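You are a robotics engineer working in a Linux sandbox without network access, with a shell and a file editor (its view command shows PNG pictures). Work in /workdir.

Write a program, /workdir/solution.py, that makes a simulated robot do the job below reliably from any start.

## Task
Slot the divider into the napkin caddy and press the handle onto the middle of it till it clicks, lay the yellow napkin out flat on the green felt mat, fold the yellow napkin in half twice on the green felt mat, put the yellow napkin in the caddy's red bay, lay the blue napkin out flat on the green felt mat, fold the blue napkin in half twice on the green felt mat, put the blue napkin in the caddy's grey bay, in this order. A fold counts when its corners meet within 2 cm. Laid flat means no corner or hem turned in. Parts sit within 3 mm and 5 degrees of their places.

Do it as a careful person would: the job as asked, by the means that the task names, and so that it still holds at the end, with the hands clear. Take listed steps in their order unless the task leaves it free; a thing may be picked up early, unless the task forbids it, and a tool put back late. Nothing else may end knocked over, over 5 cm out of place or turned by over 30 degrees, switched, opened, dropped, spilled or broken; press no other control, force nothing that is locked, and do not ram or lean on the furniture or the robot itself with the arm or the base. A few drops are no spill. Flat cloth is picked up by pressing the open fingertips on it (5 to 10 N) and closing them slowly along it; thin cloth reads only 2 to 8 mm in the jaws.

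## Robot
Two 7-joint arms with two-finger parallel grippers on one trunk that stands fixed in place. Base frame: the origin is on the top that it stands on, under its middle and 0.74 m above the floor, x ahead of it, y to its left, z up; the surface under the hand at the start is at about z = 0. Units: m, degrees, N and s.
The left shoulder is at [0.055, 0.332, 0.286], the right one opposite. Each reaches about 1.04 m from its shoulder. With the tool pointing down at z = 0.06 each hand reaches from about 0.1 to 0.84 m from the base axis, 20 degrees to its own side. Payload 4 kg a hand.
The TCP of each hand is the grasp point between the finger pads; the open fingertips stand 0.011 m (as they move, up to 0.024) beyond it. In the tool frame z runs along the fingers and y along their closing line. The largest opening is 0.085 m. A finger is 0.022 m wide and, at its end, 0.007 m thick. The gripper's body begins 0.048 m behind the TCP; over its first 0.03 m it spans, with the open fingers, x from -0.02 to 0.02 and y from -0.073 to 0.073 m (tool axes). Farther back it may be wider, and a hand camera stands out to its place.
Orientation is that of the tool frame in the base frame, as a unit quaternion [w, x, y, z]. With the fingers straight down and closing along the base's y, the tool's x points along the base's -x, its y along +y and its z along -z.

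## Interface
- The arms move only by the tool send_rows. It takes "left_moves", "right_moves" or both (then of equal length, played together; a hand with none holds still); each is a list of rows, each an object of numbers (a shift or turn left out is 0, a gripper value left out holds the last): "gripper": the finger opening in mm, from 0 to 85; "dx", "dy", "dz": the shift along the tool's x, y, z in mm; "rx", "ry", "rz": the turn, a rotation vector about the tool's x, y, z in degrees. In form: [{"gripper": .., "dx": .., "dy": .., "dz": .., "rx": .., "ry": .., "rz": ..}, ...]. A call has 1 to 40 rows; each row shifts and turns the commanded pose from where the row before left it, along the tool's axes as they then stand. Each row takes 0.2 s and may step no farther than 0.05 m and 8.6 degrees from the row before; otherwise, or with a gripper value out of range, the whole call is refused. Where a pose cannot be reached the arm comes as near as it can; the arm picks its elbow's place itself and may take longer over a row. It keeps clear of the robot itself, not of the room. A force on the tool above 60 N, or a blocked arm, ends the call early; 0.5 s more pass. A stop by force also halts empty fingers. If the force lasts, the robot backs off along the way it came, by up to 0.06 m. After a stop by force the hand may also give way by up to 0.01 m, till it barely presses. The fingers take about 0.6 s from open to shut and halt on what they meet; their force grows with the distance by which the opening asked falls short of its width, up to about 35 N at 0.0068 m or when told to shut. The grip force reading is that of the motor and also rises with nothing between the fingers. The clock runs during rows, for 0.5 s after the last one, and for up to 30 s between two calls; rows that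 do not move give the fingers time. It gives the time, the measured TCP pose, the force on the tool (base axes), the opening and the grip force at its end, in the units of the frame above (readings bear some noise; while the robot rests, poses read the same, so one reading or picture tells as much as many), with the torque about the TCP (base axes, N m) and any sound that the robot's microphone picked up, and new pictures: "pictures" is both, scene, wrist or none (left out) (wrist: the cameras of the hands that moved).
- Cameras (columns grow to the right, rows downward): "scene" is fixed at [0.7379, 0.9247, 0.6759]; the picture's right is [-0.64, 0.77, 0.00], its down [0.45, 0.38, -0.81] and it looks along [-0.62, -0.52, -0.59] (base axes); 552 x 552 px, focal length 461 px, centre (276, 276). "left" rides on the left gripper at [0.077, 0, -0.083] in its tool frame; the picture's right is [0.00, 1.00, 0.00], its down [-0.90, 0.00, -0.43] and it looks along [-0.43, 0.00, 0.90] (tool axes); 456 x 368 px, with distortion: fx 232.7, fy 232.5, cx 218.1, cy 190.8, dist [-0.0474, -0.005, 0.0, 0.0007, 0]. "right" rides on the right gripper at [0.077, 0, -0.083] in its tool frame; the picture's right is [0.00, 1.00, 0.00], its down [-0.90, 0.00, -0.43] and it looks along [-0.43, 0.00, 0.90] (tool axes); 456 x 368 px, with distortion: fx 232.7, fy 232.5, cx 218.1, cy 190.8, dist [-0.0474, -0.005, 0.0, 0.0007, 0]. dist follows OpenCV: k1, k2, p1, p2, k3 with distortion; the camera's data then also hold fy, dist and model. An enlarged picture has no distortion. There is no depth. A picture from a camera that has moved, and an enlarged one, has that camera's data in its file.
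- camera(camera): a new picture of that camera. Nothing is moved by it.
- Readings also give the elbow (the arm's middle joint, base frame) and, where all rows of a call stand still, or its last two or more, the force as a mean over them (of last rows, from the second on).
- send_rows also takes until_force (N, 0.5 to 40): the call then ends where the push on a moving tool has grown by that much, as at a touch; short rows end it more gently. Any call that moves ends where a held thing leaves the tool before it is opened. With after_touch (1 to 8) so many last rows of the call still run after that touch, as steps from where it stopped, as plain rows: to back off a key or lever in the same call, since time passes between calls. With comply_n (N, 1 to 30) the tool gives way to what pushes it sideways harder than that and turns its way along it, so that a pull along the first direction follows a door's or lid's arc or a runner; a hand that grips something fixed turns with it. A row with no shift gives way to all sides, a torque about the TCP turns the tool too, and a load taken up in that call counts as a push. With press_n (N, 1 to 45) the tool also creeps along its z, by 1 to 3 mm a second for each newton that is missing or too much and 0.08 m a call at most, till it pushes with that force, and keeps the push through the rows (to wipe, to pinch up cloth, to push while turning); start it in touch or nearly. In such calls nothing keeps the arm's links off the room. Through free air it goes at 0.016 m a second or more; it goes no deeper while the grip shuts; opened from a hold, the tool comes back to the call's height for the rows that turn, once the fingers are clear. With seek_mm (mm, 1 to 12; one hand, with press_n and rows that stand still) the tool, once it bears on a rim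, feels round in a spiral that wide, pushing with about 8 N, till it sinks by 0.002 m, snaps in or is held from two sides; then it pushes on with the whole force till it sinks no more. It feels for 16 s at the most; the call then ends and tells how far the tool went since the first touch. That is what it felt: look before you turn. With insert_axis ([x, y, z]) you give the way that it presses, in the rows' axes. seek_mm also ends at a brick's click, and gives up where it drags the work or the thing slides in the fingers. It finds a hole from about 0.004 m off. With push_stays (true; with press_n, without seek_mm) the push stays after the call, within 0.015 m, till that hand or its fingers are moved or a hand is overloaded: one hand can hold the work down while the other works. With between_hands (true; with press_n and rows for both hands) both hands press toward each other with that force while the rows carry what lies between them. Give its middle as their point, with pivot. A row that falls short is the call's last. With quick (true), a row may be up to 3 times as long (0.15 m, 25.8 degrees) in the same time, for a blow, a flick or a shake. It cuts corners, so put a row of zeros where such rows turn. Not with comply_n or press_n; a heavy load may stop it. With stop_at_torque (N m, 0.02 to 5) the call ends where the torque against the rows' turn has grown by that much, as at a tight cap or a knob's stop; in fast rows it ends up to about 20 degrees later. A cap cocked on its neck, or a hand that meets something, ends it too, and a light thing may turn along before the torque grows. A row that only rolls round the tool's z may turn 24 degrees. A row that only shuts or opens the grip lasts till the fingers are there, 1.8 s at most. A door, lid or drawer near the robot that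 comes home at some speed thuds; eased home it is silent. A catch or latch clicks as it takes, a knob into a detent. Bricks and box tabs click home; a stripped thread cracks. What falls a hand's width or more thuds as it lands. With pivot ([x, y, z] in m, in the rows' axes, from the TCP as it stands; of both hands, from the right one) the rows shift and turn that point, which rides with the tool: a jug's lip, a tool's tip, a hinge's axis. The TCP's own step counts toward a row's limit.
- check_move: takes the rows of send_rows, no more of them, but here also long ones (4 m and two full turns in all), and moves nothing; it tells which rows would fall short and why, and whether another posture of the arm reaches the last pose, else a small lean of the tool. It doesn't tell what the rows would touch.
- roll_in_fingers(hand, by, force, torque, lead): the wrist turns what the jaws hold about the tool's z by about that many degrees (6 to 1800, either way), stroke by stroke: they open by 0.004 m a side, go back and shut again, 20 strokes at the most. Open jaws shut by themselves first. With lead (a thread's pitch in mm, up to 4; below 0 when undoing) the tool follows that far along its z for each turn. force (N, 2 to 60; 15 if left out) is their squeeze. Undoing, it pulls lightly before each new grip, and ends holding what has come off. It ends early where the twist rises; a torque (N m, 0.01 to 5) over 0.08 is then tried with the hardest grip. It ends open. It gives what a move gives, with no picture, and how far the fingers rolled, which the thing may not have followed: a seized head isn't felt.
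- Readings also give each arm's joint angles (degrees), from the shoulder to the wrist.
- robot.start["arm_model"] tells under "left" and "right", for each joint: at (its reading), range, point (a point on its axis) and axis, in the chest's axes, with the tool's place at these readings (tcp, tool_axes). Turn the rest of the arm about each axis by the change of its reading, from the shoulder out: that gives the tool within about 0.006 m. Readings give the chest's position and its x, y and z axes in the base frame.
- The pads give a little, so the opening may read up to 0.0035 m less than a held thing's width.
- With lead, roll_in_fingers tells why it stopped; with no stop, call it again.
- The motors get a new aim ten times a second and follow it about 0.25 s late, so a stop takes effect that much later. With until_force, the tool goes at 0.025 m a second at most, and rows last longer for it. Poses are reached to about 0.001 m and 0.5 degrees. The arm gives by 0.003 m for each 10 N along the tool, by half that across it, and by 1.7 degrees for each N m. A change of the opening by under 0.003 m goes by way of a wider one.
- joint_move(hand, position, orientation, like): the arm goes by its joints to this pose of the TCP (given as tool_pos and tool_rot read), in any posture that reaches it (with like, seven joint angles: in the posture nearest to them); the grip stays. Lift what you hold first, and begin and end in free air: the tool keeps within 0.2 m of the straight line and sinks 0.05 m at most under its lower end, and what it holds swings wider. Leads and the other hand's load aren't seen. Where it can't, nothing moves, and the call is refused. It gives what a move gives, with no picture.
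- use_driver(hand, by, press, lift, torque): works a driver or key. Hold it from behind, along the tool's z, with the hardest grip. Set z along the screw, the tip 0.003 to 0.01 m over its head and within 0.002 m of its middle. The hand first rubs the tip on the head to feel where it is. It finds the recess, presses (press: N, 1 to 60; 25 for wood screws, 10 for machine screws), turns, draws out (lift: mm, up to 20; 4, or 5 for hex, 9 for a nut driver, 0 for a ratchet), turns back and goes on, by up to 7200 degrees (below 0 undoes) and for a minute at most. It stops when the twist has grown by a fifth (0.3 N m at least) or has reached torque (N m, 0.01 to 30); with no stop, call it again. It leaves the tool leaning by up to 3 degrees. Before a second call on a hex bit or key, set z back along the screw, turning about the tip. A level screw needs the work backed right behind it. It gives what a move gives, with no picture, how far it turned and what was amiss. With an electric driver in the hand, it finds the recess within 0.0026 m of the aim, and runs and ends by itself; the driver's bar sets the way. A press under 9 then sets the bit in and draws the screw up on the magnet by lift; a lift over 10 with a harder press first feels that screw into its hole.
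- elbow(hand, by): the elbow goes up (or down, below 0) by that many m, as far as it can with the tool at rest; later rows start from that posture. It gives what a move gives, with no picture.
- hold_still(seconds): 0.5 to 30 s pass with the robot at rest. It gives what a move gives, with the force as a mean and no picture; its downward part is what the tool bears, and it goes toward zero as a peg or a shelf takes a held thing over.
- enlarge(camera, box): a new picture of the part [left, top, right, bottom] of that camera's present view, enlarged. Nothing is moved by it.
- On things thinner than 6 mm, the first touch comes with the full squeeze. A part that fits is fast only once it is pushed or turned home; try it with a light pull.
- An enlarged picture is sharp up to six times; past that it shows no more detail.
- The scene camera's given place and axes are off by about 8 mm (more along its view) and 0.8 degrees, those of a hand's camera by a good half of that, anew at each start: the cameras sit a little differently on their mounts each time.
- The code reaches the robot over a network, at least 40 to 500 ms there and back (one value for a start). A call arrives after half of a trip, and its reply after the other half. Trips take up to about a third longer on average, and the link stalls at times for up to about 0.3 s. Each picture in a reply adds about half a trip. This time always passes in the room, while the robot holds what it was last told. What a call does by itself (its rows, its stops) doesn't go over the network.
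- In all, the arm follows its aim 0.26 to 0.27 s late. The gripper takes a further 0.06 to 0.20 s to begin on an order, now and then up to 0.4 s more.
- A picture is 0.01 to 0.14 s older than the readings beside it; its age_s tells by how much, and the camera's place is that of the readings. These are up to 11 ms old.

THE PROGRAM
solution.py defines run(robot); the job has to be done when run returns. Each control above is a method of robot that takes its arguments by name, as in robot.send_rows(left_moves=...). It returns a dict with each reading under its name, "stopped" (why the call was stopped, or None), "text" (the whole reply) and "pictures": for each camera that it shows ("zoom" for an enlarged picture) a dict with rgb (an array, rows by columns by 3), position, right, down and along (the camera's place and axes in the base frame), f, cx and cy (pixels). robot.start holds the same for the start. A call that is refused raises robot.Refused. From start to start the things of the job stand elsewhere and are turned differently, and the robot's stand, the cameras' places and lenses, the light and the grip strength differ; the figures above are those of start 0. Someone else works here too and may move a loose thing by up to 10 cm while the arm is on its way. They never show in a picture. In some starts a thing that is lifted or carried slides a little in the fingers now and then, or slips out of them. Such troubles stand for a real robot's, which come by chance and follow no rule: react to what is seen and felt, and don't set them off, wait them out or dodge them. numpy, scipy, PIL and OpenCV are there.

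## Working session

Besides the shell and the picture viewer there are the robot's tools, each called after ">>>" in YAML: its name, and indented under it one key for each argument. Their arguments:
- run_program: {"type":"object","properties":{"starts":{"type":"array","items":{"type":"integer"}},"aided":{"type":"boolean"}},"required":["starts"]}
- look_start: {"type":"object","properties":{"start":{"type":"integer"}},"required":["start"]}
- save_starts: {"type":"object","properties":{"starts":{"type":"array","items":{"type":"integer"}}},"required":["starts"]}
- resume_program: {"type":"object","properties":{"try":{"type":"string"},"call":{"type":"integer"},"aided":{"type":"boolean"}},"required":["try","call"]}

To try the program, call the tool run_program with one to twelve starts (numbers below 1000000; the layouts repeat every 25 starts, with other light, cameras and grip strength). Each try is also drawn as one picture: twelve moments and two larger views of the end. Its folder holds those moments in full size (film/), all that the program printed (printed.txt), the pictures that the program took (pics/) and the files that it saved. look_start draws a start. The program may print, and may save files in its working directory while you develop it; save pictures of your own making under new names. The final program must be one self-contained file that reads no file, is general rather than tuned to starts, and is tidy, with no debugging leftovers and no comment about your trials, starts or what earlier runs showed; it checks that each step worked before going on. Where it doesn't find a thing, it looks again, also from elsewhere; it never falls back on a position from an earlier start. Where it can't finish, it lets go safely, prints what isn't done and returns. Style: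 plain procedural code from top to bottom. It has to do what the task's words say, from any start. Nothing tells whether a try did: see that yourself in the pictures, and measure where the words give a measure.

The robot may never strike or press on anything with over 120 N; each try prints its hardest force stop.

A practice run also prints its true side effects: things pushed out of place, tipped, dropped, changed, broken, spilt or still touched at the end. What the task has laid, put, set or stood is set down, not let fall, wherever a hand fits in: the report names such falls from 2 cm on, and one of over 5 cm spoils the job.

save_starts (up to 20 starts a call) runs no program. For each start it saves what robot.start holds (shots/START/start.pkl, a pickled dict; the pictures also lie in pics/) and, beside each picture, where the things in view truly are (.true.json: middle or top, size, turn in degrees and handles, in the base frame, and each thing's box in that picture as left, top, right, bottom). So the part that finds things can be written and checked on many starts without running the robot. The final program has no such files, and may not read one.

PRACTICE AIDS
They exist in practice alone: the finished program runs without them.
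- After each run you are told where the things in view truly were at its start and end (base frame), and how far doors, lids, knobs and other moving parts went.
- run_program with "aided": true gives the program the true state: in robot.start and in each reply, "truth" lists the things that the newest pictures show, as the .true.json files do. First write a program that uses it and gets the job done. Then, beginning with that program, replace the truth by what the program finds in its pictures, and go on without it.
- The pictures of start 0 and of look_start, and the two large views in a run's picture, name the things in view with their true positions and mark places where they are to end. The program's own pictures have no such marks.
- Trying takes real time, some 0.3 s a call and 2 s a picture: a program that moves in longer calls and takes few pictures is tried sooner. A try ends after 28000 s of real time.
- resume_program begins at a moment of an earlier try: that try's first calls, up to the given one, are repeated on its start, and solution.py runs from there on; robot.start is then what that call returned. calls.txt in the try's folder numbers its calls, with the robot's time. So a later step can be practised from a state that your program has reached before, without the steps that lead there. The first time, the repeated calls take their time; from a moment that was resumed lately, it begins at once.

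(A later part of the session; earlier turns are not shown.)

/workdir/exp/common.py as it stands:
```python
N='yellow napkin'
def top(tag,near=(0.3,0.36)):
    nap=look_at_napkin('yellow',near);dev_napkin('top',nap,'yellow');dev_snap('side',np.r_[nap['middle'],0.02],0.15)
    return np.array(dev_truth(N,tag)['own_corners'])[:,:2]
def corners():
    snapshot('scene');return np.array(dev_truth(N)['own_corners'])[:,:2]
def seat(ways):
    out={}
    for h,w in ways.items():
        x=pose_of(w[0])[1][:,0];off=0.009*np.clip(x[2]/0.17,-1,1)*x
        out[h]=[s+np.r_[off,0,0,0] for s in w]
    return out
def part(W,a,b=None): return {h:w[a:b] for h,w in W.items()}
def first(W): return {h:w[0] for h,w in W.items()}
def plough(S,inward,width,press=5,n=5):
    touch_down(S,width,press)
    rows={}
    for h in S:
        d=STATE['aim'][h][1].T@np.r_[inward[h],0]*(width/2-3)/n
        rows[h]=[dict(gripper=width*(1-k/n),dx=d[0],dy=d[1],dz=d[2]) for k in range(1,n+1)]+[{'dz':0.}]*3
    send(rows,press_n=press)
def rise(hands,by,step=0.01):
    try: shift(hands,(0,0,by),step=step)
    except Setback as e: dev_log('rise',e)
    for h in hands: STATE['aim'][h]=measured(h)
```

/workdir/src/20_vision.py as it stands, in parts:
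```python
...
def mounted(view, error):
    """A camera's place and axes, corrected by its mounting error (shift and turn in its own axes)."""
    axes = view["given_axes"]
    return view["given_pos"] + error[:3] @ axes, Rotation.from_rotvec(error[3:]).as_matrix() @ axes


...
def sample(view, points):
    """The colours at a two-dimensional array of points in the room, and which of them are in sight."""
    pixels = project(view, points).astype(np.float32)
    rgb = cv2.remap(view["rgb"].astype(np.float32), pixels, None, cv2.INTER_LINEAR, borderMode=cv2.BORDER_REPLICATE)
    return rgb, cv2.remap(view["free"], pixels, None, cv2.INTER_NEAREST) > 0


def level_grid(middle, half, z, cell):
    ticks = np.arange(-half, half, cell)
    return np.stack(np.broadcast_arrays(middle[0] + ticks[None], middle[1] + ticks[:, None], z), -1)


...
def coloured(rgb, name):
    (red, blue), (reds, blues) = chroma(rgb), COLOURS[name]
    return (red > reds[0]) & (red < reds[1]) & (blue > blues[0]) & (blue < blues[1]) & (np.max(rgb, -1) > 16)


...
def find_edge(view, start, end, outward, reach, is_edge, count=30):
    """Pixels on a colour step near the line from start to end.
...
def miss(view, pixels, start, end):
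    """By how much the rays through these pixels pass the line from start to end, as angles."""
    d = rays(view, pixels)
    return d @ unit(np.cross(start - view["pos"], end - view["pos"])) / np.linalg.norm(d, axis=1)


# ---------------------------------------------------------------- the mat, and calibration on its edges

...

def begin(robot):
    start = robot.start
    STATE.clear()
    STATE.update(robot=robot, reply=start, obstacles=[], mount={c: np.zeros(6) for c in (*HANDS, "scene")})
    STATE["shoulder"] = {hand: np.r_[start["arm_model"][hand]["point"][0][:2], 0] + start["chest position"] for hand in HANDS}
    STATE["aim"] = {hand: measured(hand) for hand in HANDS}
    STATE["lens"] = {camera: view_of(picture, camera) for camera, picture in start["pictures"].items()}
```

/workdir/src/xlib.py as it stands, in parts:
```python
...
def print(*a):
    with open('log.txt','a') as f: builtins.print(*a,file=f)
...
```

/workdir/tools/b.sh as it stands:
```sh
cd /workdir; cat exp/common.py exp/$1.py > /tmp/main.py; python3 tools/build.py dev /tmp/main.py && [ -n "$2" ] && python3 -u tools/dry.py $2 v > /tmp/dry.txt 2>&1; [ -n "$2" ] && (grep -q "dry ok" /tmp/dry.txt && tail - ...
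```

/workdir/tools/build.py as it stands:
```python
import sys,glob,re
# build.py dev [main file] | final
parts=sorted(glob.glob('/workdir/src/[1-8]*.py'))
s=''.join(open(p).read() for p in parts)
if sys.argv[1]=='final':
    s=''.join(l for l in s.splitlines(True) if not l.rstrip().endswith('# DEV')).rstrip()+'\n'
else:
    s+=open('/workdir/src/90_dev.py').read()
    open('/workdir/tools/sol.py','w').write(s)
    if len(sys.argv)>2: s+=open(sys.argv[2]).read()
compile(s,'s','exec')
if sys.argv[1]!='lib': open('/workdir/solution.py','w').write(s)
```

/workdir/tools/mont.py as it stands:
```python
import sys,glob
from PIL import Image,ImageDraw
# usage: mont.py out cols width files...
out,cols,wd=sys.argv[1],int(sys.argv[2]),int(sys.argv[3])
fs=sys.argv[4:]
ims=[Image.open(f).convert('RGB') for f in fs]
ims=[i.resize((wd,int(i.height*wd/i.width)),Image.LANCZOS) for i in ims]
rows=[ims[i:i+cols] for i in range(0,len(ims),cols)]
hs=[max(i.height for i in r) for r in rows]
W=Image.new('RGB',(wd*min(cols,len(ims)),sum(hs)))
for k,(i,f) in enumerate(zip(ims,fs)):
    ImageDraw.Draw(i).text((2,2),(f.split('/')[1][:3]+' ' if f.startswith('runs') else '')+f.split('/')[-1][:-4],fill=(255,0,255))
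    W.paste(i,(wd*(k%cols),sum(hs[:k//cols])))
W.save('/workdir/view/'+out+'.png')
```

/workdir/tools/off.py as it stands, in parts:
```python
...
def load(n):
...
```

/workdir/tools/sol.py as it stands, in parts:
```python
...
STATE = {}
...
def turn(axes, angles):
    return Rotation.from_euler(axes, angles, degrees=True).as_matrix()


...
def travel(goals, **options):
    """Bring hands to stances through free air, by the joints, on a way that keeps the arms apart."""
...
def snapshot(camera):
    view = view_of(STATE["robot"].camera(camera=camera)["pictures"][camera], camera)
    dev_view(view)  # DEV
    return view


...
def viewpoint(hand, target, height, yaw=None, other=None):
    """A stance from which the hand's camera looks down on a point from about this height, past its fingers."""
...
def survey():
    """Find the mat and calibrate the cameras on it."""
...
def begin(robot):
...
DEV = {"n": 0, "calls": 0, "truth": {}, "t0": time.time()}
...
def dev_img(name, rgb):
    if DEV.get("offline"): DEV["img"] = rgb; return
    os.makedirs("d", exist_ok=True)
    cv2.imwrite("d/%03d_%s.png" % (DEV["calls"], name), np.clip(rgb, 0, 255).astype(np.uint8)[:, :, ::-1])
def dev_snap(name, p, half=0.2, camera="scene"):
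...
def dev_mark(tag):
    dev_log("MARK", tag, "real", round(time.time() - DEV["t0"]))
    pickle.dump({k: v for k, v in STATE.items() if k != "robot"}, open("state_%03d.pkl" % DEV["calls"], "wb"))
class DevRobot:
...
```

View /workdir/view/a.png

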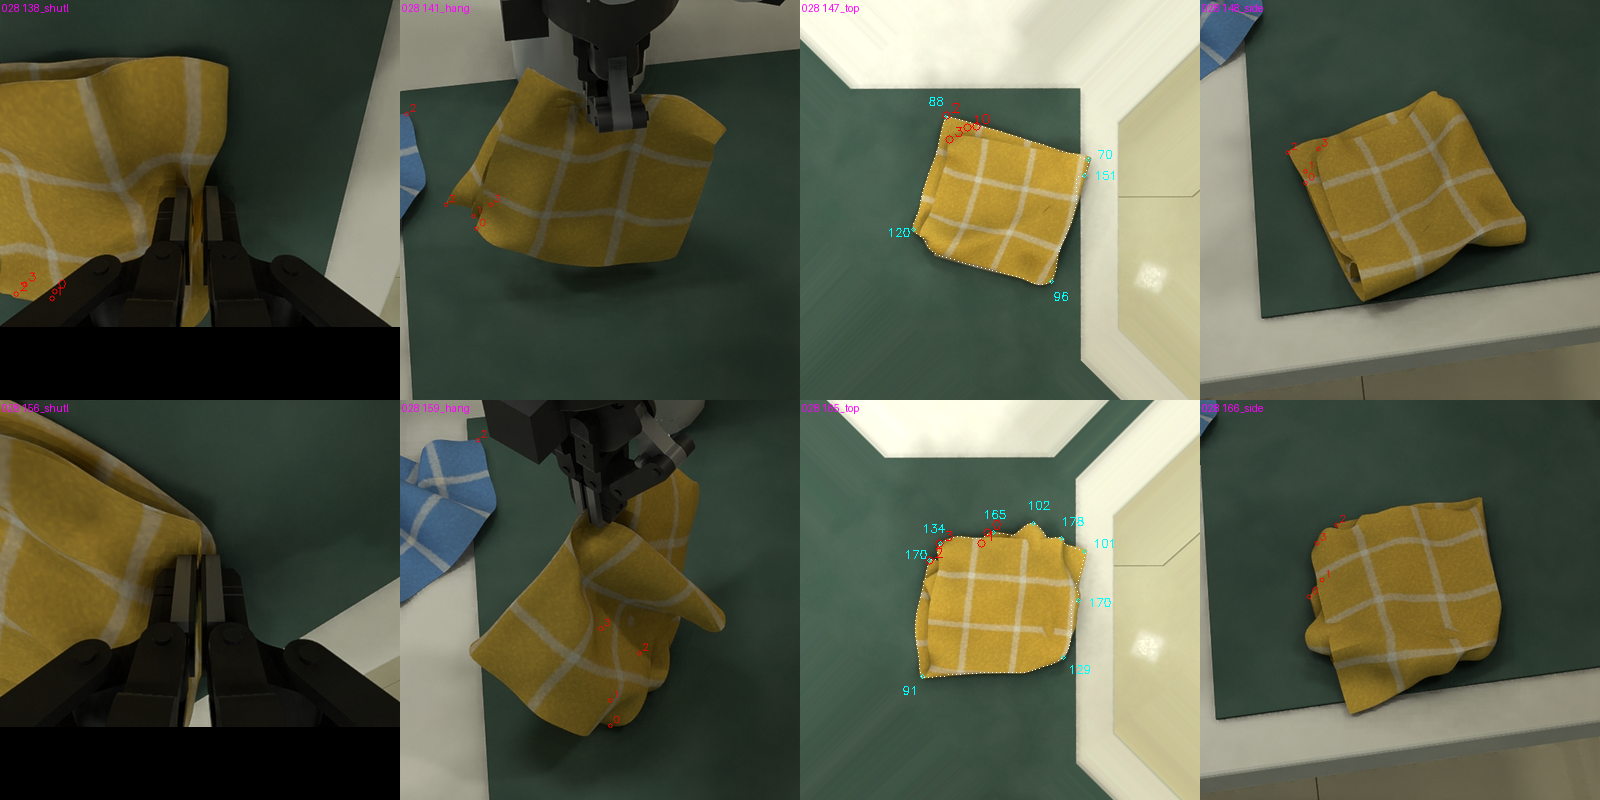

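```bash
cd /workdir && cat > exp/c1.py <<'E'
def run(robot):
    robot=DevRobot(robot);begin(robot);survey();dev_mark('survey')
    c=DEV['truth']['napkin caddy']['centre'];d=DEV['truth']['caddy divider']['centre'];h=DEV['truth']['caddy handle']['centre']
    travel({'left':viewpoint('left',c,0.36)},settle=4);dev_img('all',snapshot('left')['rgb']);dev_snap('c',c,0.2,'left')
    dev_snap('slot',[c[0],c[1]-0.09,0.03],0.035,'left');dev_snap('h',h,0.06,'left');dev_snap('d',[d[0],d[1]+0.08,d[2]],0.05,'left')
    dev_snap('slot',[c[0],c[1]-0.09,0.03],0.05);dev_snap('h',h,0.07);dev_snap('c',c,0.2);dev_mark('x')
E
bash tools/b.sh c1; python3 - <<'E'
import json,glob
for n in range(25):
    j=json.load(open(f'/workdir/shots/{n}/pics/000_scene.json'));T={t['name']:t for t in json.load(open(f'/workdir/shots/{n}/pics/000_scene.true.json'))['things']}
    print(n,[round(x,2) for x in j['position']],T['green felt mat']['top'][:2],T['napkin caddy']['centre'][:2],T['napkin caddy']['yaw'])
E
```

```text
0 [0.74, 0.92, 0.68] [0.25, 0.375] [0.174, 0.669] -87.0
1 [0.84, 0.3, 0.84] [0.25, 0.375] [0.131, 0.664] -84.0
2 [0.69, 0.63, 0.9] [0.25, 0.375] [0.242, 0.663] 90.0
3 [0.85, 0.16, 0.77] [0.25, 0.425] [0.216, 0.725] 90.0
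4 [0.77, 0.61, 0.85] [0.25, 0.375] [0.16, 0.679] 91.0
5 [1.13, 0.29, 0.97] [0.2, 0.425] [0.213, 0.721] 91.0
6 [0.63, 0.04, 0.89] [0.25, 0.375] [0.235, 0.677] 93.0
7 [0.86, 0.26, 0.81] [0.25, 0.375] [0.258, 0.663] 94.0
8 [0.88, 0.37, 0.79] [0.25, 0.375] [0.253, 0.674] 91.0
9 [0.93, 0.37, 0.7] [0.2, 0.425] [0.144, 0.731] 91.0
10 [0.78, 0.12, 0.77] [0.2, 0.425] [0.098, 0.705] 87.0
11 [0.91, 0.4, 0.71] [0.2, 0.425] [0.173, 0.718] 89.0
12 [0.72, 0.2, 0.95] [0.2, 0.425] [0.124, 0.73] -82.0
13 [0.71, 0.64, 0.88] [0.25, 0.375] [0.215, 0.676] 89.0
14 [1.01, 0.62, 1.12] [0.25, 0.375] [0.24, 0.678] 88.0
15 [0.87, 0.59, 0.76] [0.25, 0.375] [0.231, 0.672] 90.0
16 [0.78, 0.06, 0.78] [0.2, 0.425] [0.214, 0.732] 92.0
17 [0.91, 0.22, 0.74] [0.25, 0.375] [0.259, 0.669] 92.0
18 [0.73, 0.19, 0.88] [0.25, 0.425] [0.218, 0.711] 90.0
19 [0.72, 0.4, 0.92] [0.2, 0.425] [0.18, 0.725] 94.0
20 [0.86, 0.34, 0.82] [0.25, 0.375] [0.25, 0.679] 93.0
21 [0.97, 0.26, 0.66] [0.25, 0.425] [0.238, 0.724] 91.0
22 [0.79, -0.08, 0.61] [0.2, 0.425] [0.171, 0.723] 90.0
23 [1.22, 0.18, 0.87] [0.2, 0.425] [0.179, 0.733] 89.0
24 [0.83, 0.52, 0.81] [0.2, 0.425] [0.184, 0.725] 92.0
```

>>> run_program:
  starts: [0,9,7,3]
  aided: true

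```text
start 0: the program ran to its end; ended at 48 s after 27 calls; force stops 0; side effects: none; picture: runs/029_start0/film.png
truly, at the start (base frame, m): napkin caddy middle [0.174, 0.669, 0.02], turned -87.0 degrees; caddy divider middle [0.259, 0.673, 0.044], turned -87.0 degrees; caddy handle middle [0.084, 0.664, 0.017], turned -77.0 degrees; yellow napkin middle [0.369, 0.111, 0.013], its own corners [[0.335, 0.021, 0.001], [0.419, 0.082, 0.001], [0.322, 0.215, 0.004], [0.301, 0.093, 0.001]], 34% lying open; green felt mat top [0.25, 0.375, 0.003], turned 90.0 degrees; caddy's red bay top [0.084, 0.664, 0.006], turned -87.0 degrees; blue napkin middle [0.113, 0.09, 0.017], its own corners [[0.11, 0.062, 0.001], [0.029, 0.131, 0.016], [0.061, 0.197, 0.007], [0.239, 0.081, 0.001]], 37% lying open; caddy's grey bay top [0.265, 0.674, 0.006], turned -87.0 degrees; teal sock middle [0.27, -0.11, 0.004], its own corners (two of the hem, then the upper outer ends) [[0.413, -0.142, 0.005], [0.276, -0.044, 0.005], [0.119, -0.122, 0.006], [0.147, -0.172, 0.007]], the middle of its top edge [0.299, -0.114, 0.001], 100% lying open; teal sock middle [0.27, -0.215, 0.004], its own corners (two of the hem, then the upper outer ends) [[0.413, -0.247, 0.005], [0.276, -0.149, 0.005], [0.119, -0.227, 0.006], [0.147, -0.277, 0.007]], the middle of its top edge [0.299, -0.219, 0.001], 100% lying open
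truly, at the end (base frame, m): napkin caddy middle [0.174, 0.669, 0.02], turned -87.0 degrees; caddy divider middle [0.259, 0.673, 0.044], turned -87.0 degrees; caddy handle middle [0.084, 0.664, 0.017], turned -77.0 degrees; yellow napkin middle [0.369, 0.111, 0.013], its own corners [[0.335, 0.021, 0.001], [0.419, 0.082, 0.001], [0.322, 0.215, 0.004], [0.301, 0.093, 0.001]], 34% lying open; green felt mat top [0.25, 0.375, 0.003], turned 90.0 degrees; caddy's red bay top [0.084, 0.664, 0.006], turned -87.0 degrees; blue napkin middle [0.113, 0.09, 0.017], its own corners [[0.11, 0.062, 0.001], [0.029, 0.131, 0.016], [0.061, 0.197, 0.007], [0.239, 0.081, 0.001]], 37% lying open; caddy's grey bay top [0.265, 0.674, 0.006], turned -87.0 degrees; teal sock middle [0.27, -0.11, 0.004], its own corners (two of the hem, then the upper outer ends) [[0.413, -0.142, 0.005], [0.276, -0.044, 0.005], [0.119, -0.122, 0.006], [0.147, -0.172, 0.007]], the middle of its top edge [0.299, -0.114, 0.001], 100% lying open; teal sock middle [0.27, -0.215, 0.004], its own corners (two of the hem, then the upper outer ends) [[0.413, -0.247, 0.005], [0.276, -0.149, 0.005], [0.119, -0.227, 0.006], [0.147, -0.277, 0.007]], the middle of its top edge [0.299, -0.219, 0.001], 100% lying open

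start 9: the program ran to its end; ended at 48 s after 27 calls; force stops 0; side effects: none; picture: runs/029_start9/film.png
truly, at the start (base frame, m): napkin caddy middle [0.144, 0.731, 0.02], turned 91.0 degrees; caddy divider middle [0.059, 0.729, 0.044], turned 91.0 degrees; caddy handle middle [0.234, 0.733, 0.017], turned 101.0 degrees; yellow napkin middle [0.332, 0.2, 0.017], its own corners [[0.347, 0.098, 0.001], [0.402, 0.176, 0.001], [0.246, 0.298, 0.006], [0.27, 0.15, 0.001]], 28% lying open; green felt mat top [0.2, 0.425, 0.003], turned 90.0 degrees; caddy's red bay top [0.235, 0.733, 0.006], turned 91.0 degrees; blue napkin middle [0.082, 0.12, 0.016], its own corners [[0.096, 0.099, 0.004], [-0.004, 0.131, 0.008], [0.003, 0.216, 0.001], [0.193, 0.161, 0.001]], 37% lying open; caddy's grey bay top [0.054, 0.729, 0.006], turned 91.0 degrees; teal sock middle [0.22, -0.06, 0.004], its own corners (two of the hem, then the upper outer ends) [[0.363, -0.092, 0.005], [0.226, 0.006, 0.005], [0.069, -0.072, 0.006], [0.097, -0.122, 0.007]], the middle of its top edge [0.249, -0.064, 0.001], 100% lying open; teal sock middle [0.22, -0.165, 0.004], its own corners (two of the hem, then the upper outer ends) [[0.363, -0.197, 0.005], [0.226, -0.099, 0.005], [0.069, -0.177, 0.006], [0.097, -0.227, 0.007]], the middle of its top edge [0.249, -0.169, 0.001], 100% lying open
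truly, at the end (base frame, m): napkin caddy middle [0.144, 0.731, 0.02], turned 91.0 degrees; caddy divider middle [0.059, 0.729, 0.044], turned 91.0 degrees; caddy handle middle [0.234, 0.733, 0.017], turned 101.0 degrees; yellow napkin middle [0.332, 0.2, 0.017], its own corners [[0.347, 0.098, 0.001], [0.402, 0.176, 0.001], [0.246, 0.298, 0.006], [0.27, 0.15, 0.001]], 28% lying open; green felt mat top [0.2, 0.425, 0.003], turned 90.0 degrees; caddy's red bay top [0.235, 0.733, 0.006], turned 91.0 degrees; blue napkin middle [0.082, 0.12, 0.016], its own corners [[0.096, 0.099, 0.004], [-0.004, 0.131, 0.008], [0.003, 0.216, 0.001], [0.193, 0.161, 0.001]], 37% lying open; caddy's grey bay top [0.054, 0.729, 0.006], turned 91.0 degrees; teal sock middle [0.22, -0.06, 0.004], its own corners (two of the hem, then the upper outer ends) [[0.363, -0.092, 0.005], [0.226, 0.006, 0.005], [0.069, -0.072, 0.006], [0.097, -0.122, 0.007]], the middle of its top edge [0.249, -0.064, 0.001], 100% lying open; teal sock middle [0.22, -0.165, 0.004], its own corners (two of the hem, then the upper outer ends) [[0.363, -0.197, 0.005], [0.226, -0.099, 0.005], [0.069, -0.177, 0.006], [0.097, -0.227, 0.007]], the middle of its top edge [0.249, -0.169, 0.001], 100% lying open

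start 7: the program ran to its end; ended at 58 s after 27 calls; force stops 0; side effects: none; picture: runs/029_start7/film.png
truly, at the start (base frame, m): napkin caddy middle [0.258, 0.663, 0.02], turned 94.0 degrees; caddy divider middle [0.173, 0.658, 0.044], turned 94.0 degrees; caddy handle middle [0.348, 0.669, 0.017], turned 104.0 degrees; yellow napkin middle [0.366, 0.165, 0.017], its own corners [[0.359, 0.057, 0.001], [0.417, 0.141, 0.001], [0.299, 0.26, 0.006], [0.309, 0.14, 0.001]], 32% lying open; green felt mat top [0.25, 0.375, 0.003], turned 90.0 degrees; caddy's red bay top [0.349, 0.669, 0.006], turned 94.0 degrees; blue napkin middle [0.119, 0.102, 0.016], its own corners [[0.093, 0.046, 0.001], [0.04, 0.152, 0.012], [0.089, 0.209, 0.004], [0.217, 0.113, 0.001]], 36% lying open; caddy's grey bay top [0.168, 0.658, 0.006], turned 94.0 degrees; teal sock middle [0.27, -0.11, 0.004], its own corners (two of the hem, then the upper outer ends) [[0.413, -0.142, 0.005], [0.276, -0.044, 0.005], [0.119, -0.122, 0.006], [0.147, -0.172, 0.007]], the middle of its top edge [0.299, -0.114, 0.001], 100% lying open; teal sock middle [0.27, -0.215, 0.004], its own corners (two of the hem, then the upper outer ends) [[0.413, -0.247, 0.005], [0.276, -0.149, 0.005], [0.119, -0.227, 0.006], [0.147, -0.277, 0.007]], the middle of its top edge [0.299, -0.219, 0.001], 100% lying open
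truly, at the end (base frame, m): napkin caddy middle [0.258, 0.663, 0.02], turned 94.0 degrees; caddy divider middle [0.173, 0.658, 0.044], turned 94.0 degrees; caddy handle middle [0.348, 0.669, 0.017], turned 104.0 degrees; yellow napkin middle [0.366, 0.165, 0.017], its own corners [[0.359, 0.057, 0.001], [0.417, 0.141, 0.001], [0.299, 0.26, 0.006], [0.309, 0.14, 0.001]], 32% lying open; green felt mat top [0.25, 0.375, 0.003], turned 90.0 degrees; caddy's red bay top [0.349, 0.669, 0.006], turned 94.0 degrees; blue napkin middle [0.119, 0.102, 0.016], its own corners [[0.093, 0.046, 0.001], [0.04, 0.152, 0.012], [0.089, 0.209, 0.004], [0.217, 0.113, 0.001]], 36% lying open; caddy's grey bay top [0.168, 0.658, 0.006], turned 94.0 degrees; teal sock middle [0.27, -0.11, 0.004], its own corners (two of the hem, then the upper outer ends) [[0.413, -0.142, 0.005], [0.276, -0.044, 0.005], [0.119, -0.122, 0.006], [0.147, -0.172, 0.007]], the middle of its top edge [0.299, -0.114, 0.001], 100% lying open; teal sock middle [0.27, -0.215, 0.004], its own corners (two of the hem, then the upper outer ends) [[0.413, -0.247, 0.005], [0.276, -0.149, 0.005], [0.119, -0.227, 0.006], [0.147, -0.277, 0.007]], the middle of its top edge [0.299, -0.219, 0.001], 100% lying open

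start 3: the program ran to its end; ended at 50 s after 27 calls; force stops 0; side effects: none; picture: runs/029_start3/film.png
truly, at the start (base frame, m): napkin caddy middle [0.216, 0.725, 0.02], turned 90.0 degrees; caddy divider middle [0.131, 0.726, 0.044], turned 90.0 degrees; caddy handle middle [0.306, 0.725, 0.017], turned 100.0 degrees; yellow napkin middle [0.381, 0.18, 0.02], its own corners [[0.356, 0.071, 0.001], [0.432, 0.139, 0.002], [0.328, 0.29, 0.006], [0.326, 0.157, 0.001]], 28% lying open; green felt mat top [0.25, 0.425, 0.003], turned 90.0 degrees; caddy's red bay top [0.307, 0.725, 0.006], turned 90.0 degrees; blue napkin middle [0.108, 0.119, 0.017], its own corners [[0.115, 0.084, 0.01], [0.019, 0.133, 0.009], [0.034, 0.212, 0.003], [0.212, 0.145, 0.001]], 37% lying open; caddy's grey bay top [0.126, 0.726, 0.006], turned 90.0 degrees; teal sock middle [0.27, -0.06, 0.004], its own corners (two of the hem, then the upper outer ends) [[0.413, -0.092, 0.005], [0.276, 0.006, 0.005], [0.119, -0.072, 0.006], [0.147, -0.122, 0.007]], the middle of its top edge [0.299, -0.064, 0.001], 100% lying open; teal sock middle [0.27, -0.165, 0.004], its own corners (two of the hem, then the upper outer ends) [[0.413, -0.197, 0.005], [0.276, -0.099, 0.005], [0.119, -0.177, 0.006], [0.147, -0.227, 0.007]], the middle of its top edge [0.299, -0.169, 0.001], 100% lying open
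truly, at the end (base frame, m): napkin caddy middle [0.216, 0.725, 0.02], turned 90.0 degrees; caddy divider middle [0.131, 0.726, 0.044], turned 90.0 degrees; caddy handle middle [0.306, 0.725, 0.017], turned 100.0 degrees; yellow napkin middle [0.381, 0.18, 0.02], its own corners [[0.356, 0.071, 0.001], [0.432, 0.139, 0.002], [0.328, 0.29, 0.006], [0.326, 0.157, 0.001]], 28% lying open; green felt mat top [0.25, 0.425, 0.003], turned 90.0 degrees; caddy's red bay top [0.307, 0.725, 0.006], turned 90.0 degrees; blue napkin middle [0.108, 0.119, 0.017], its own corners [[0.115, 0.084, 0.01], [0.019, 0.133, 0.009], [0.034, 0.212, 0.003], [0.212, 0.145, 0.001]], 37% lying open; caddy's grey bay top [0.126, 0.726, 0.006], turned 90.0 degrees; teal sock middle [0.27, -0.06, 0.004], its own corners (two of the hem, then the upper outer ends) [[0.413, -0.092, 0.005], [0.276, 0.006, 0.005], [0.119, -0.072, 0.006], [0.147, -0.122, 0.007]], the middle of its top edge [0.299, -0.064, 0.001], 100% lying open; teal sock middle [0.27, -0.165, 0.004], its own corners (two of the hem, then the upper outer ends) [[0.413, -0.197, 0.005], [0.276, -0.099, 0.005], [0.119, -0.177, 0.006], [0.147, -0.227, 0.007]], the middle of its top edge [0.299, -0.169, 0.001], 100% lying open
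```

```bash
cd /workdir; grep MARK runs/029*/log.txt; python3 tools/mont.py a 4 420 runs/029_start0/d/*.png runs/029_start9/d/*.png
```

```text
runs/029_start0/log.txt:[18 41s] MARK survey real 59
runs/029_start0/log.txt:[27 46s] MARK x real 73
runs/029_start3/log.txt:[18 42s] MARK survey real 59
runs/029_start3/log.txt:[27 48s] MARK x real 73
runs/029_start7/log.txt:[18 46s] MARK survey real 60
runs/029_start7/log.txt:[27 53s] MARK x real 77
runs/029_start9/log.txt:[18 41s] MARK survey real 59
runs/029_start9/log.txt:[27 46s] MARK x real 70
```

View /workdir/view/a.png

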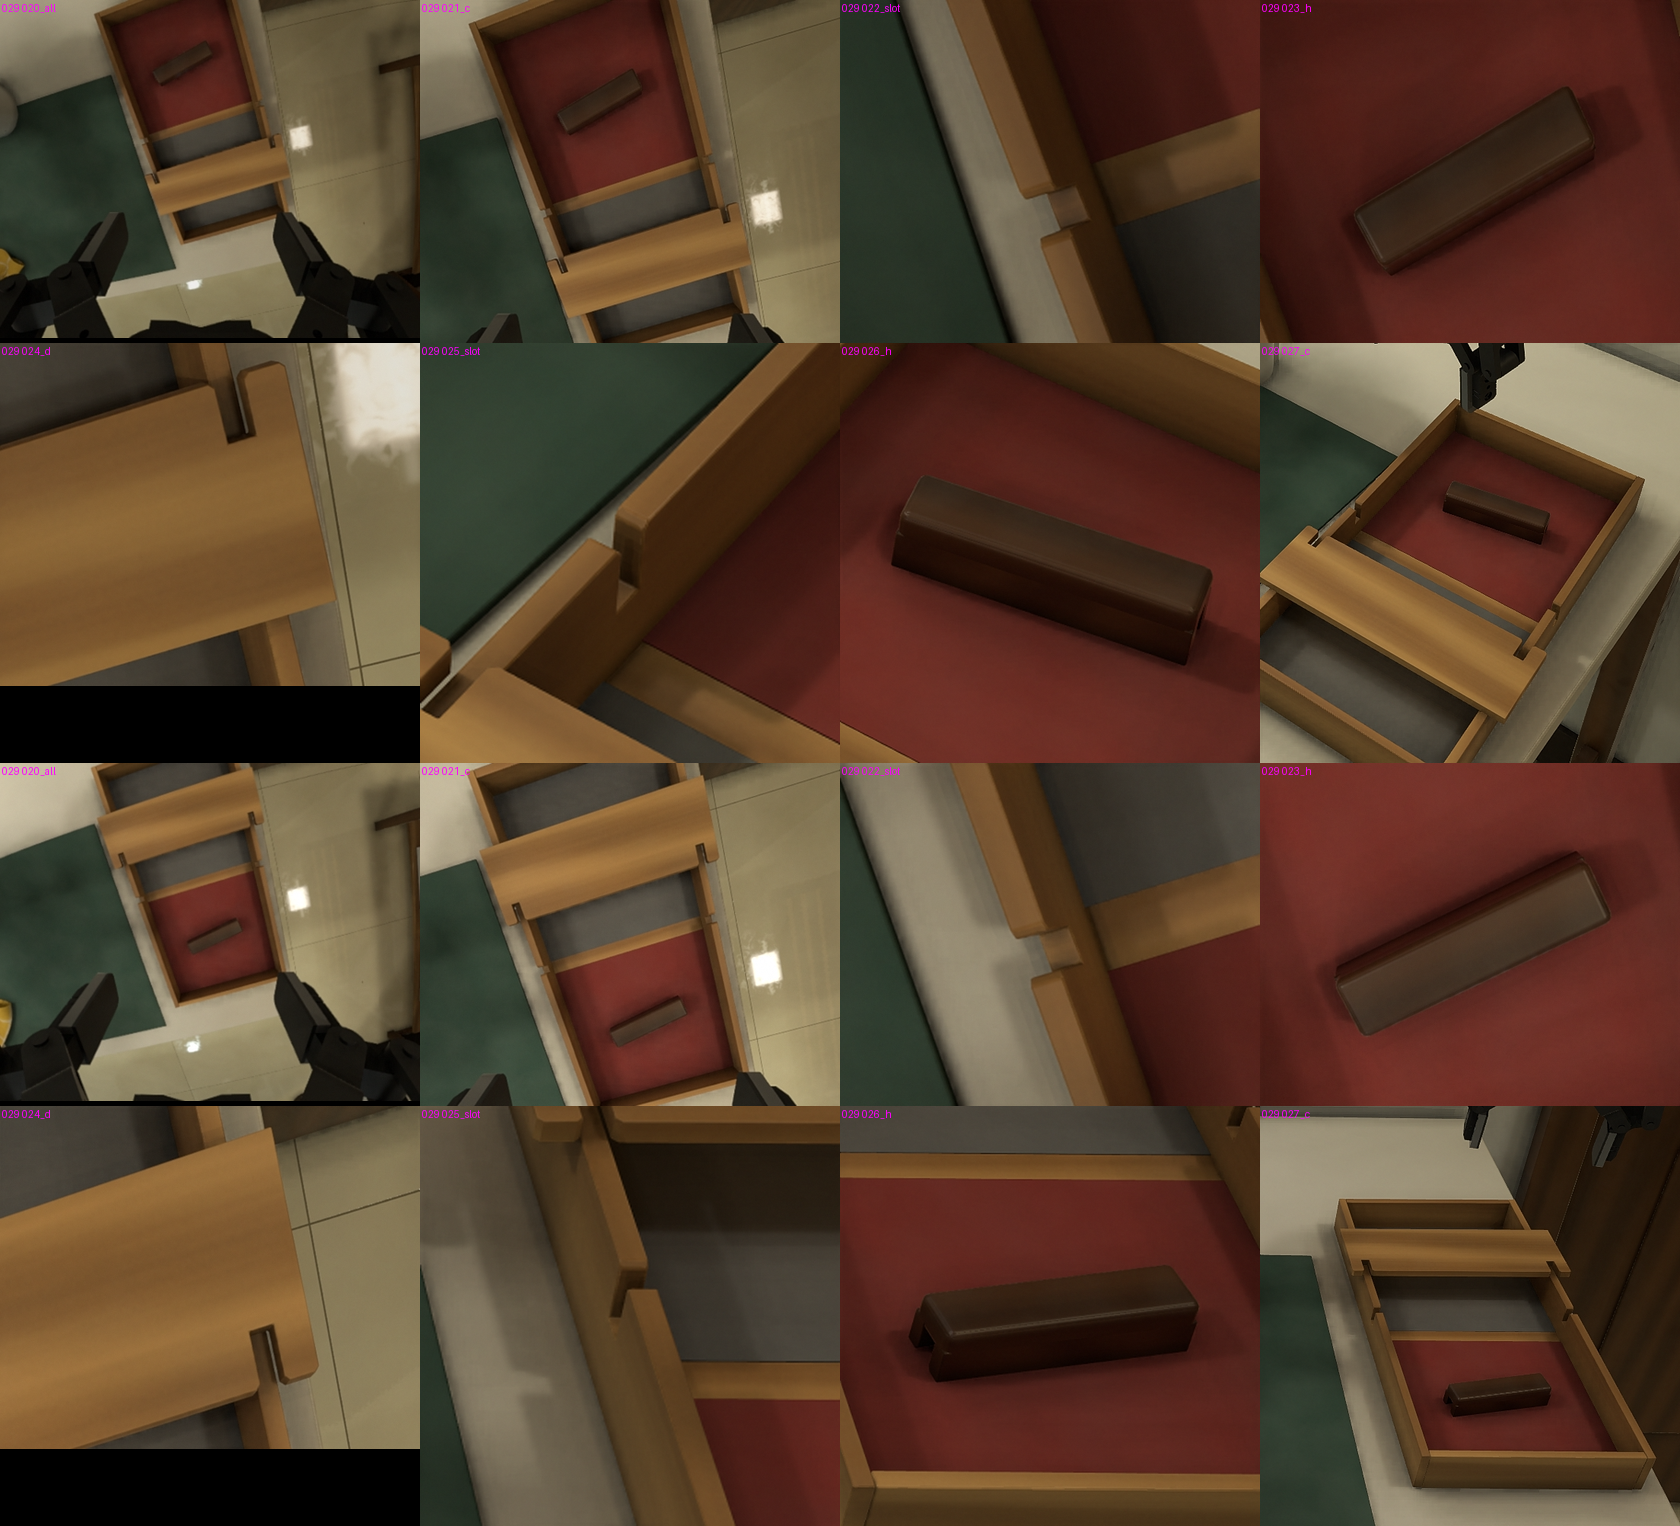

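```bash
cd /workdir && python3 - <<'E'
s=open('src/20_vision.py').read()
a=s.index("# ---------------------------------------------------------------- the mat, and calibration")
b=s.index("def begin(robot)")
new='''def fit_edges(views, edges_of, guess, spread, reaches, calibrate=False):
    """Adjust numbers until the edges that follow from them agree with the pictures.

    edges_of(numbers, eye) lists lines as (start, end, outward, is_edge). With calibrate, the cameras' mounting
    errors are adjusted too. Gives the numbers and the share of the edges' length that was found in place.
    """
    cameras, count = list(STATE["mount"]) if calibrate else [], len(guess)
    spread = np.concatenate([spread] + [[0.008] * 3 + [0.014] * 3 if c == "scene" else [0.004] * 3 + [0.008] * 3 for c in cameras])

    def numbers_of(x):
        STATE["mount"].update(zip(cameras, (x * spread)[count:].reshape(-1, 6)))
        for view in views:
            view["pos"], view["axes"] = mounted(view, STATE["mount"][view["camera"]])
        return guess + (x * spread)[:count]

    def residuals(x):
        numbers = numbers_of(x)
        misses = [miss(view, pixels, *edge[:2]) * min(view["f"][0], 900) for view, eye, found in seen
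                  for pixels, edge in zip(found, edges_of(numbers, eye)) if len(pixels) > 2]
        return np.concatenate(misses + [0.3 * x])

    x = np.zeros(len(spread))
    for reach in reaches:
        numbers = numbers_of(x)
        seen = [(view, view["pos"], [find_edge(view, *edge, reach) for edge in edges_of(numbers, view["pos"])]) for view in views]
        fit = least_squares(residuals, x, loss="soft_l1" if reach == reaches[0] else "cauchy", f_scale=0.5, max_nfev=25)
        x = fit.x
    share = (np.abs(fit.fun[:-len(x)]) < 1.5).sum() / (EDGE_POINTS * sum(len(found) for _, _, found in seen))
    DEV["seen"] = seen  # DEV
    return numbers_of(x), share


def find_shape(view, layers, near, half, period=360, cell=0.003):
    """The place and turn at which a pattern of colours fits the picture best, and its score.

    Each layer is (colour, height, rectangles); a rectangle is (x, y, half length, half width, weight),
    and covers those before it.
    """
    size = max(np.hypot(abs(x) + a, abs(y) + b) for _, _, rectangles in layers for x, y, a, b, _ in rectangles)
    masks = []
    for colour, z, _ in layers:
        rgb, seen = sample(view, level_grid(near, half + size, z, cell))
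        masks.append((coloured(cv2.GaussianBlur(rgb, (0, 0), 0.6), colour) & seen).astype(np.float32))
    best = None, -np.inf
    for angle in range(0, period, 3):
        local = level_grid((0, 0), size, 0, cell) @ turn("z", angle)
        total, most = 0, 0
        for mask, (_, _, rectangles) in zip(masks, layers):
            pattern = np.zeros(local.shape[:2], np.float32)
            for x, y, a, b, weight in rectangles:
                pattern[(np.abs(local[..., 0] - x) < a) & (np.abs(local[..., 1] - y) < b)] = weight
            total, most = total + cv2.matchTemplate(mask, pattern, cv2.TM_CCORR), most + pattern[pattern > 0].sum()
        _, score, _, at = cv2.minMaxLoc(total / most)
        if score > best[1]:
            best = np.r_[np.asarray(near[:2]) - half + np.array(at) * cell, angle], score
    return best


def box_edges(middle, axes, half, eye, is_edge):
    """The edges that outline a box as it is seen from a point."""
    local = (eye - middle) @ axes
    edges = []
    for i, j, k in ((0, 1, 2), (1, 2, 0), (2, 0, 1)):
        for a, b in ((1, 1), (1, -1), (-1, 1), (-1, -1)):
            if (a * local[i] > half[i]) != (b * local[j] > half[j]) and half[k] > 0.008:
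                edges.append((i, j, k, a, b))
    return edges


'''
open('/tmp/x','w').write(new)
E
echo
```

```text
(no output)
```

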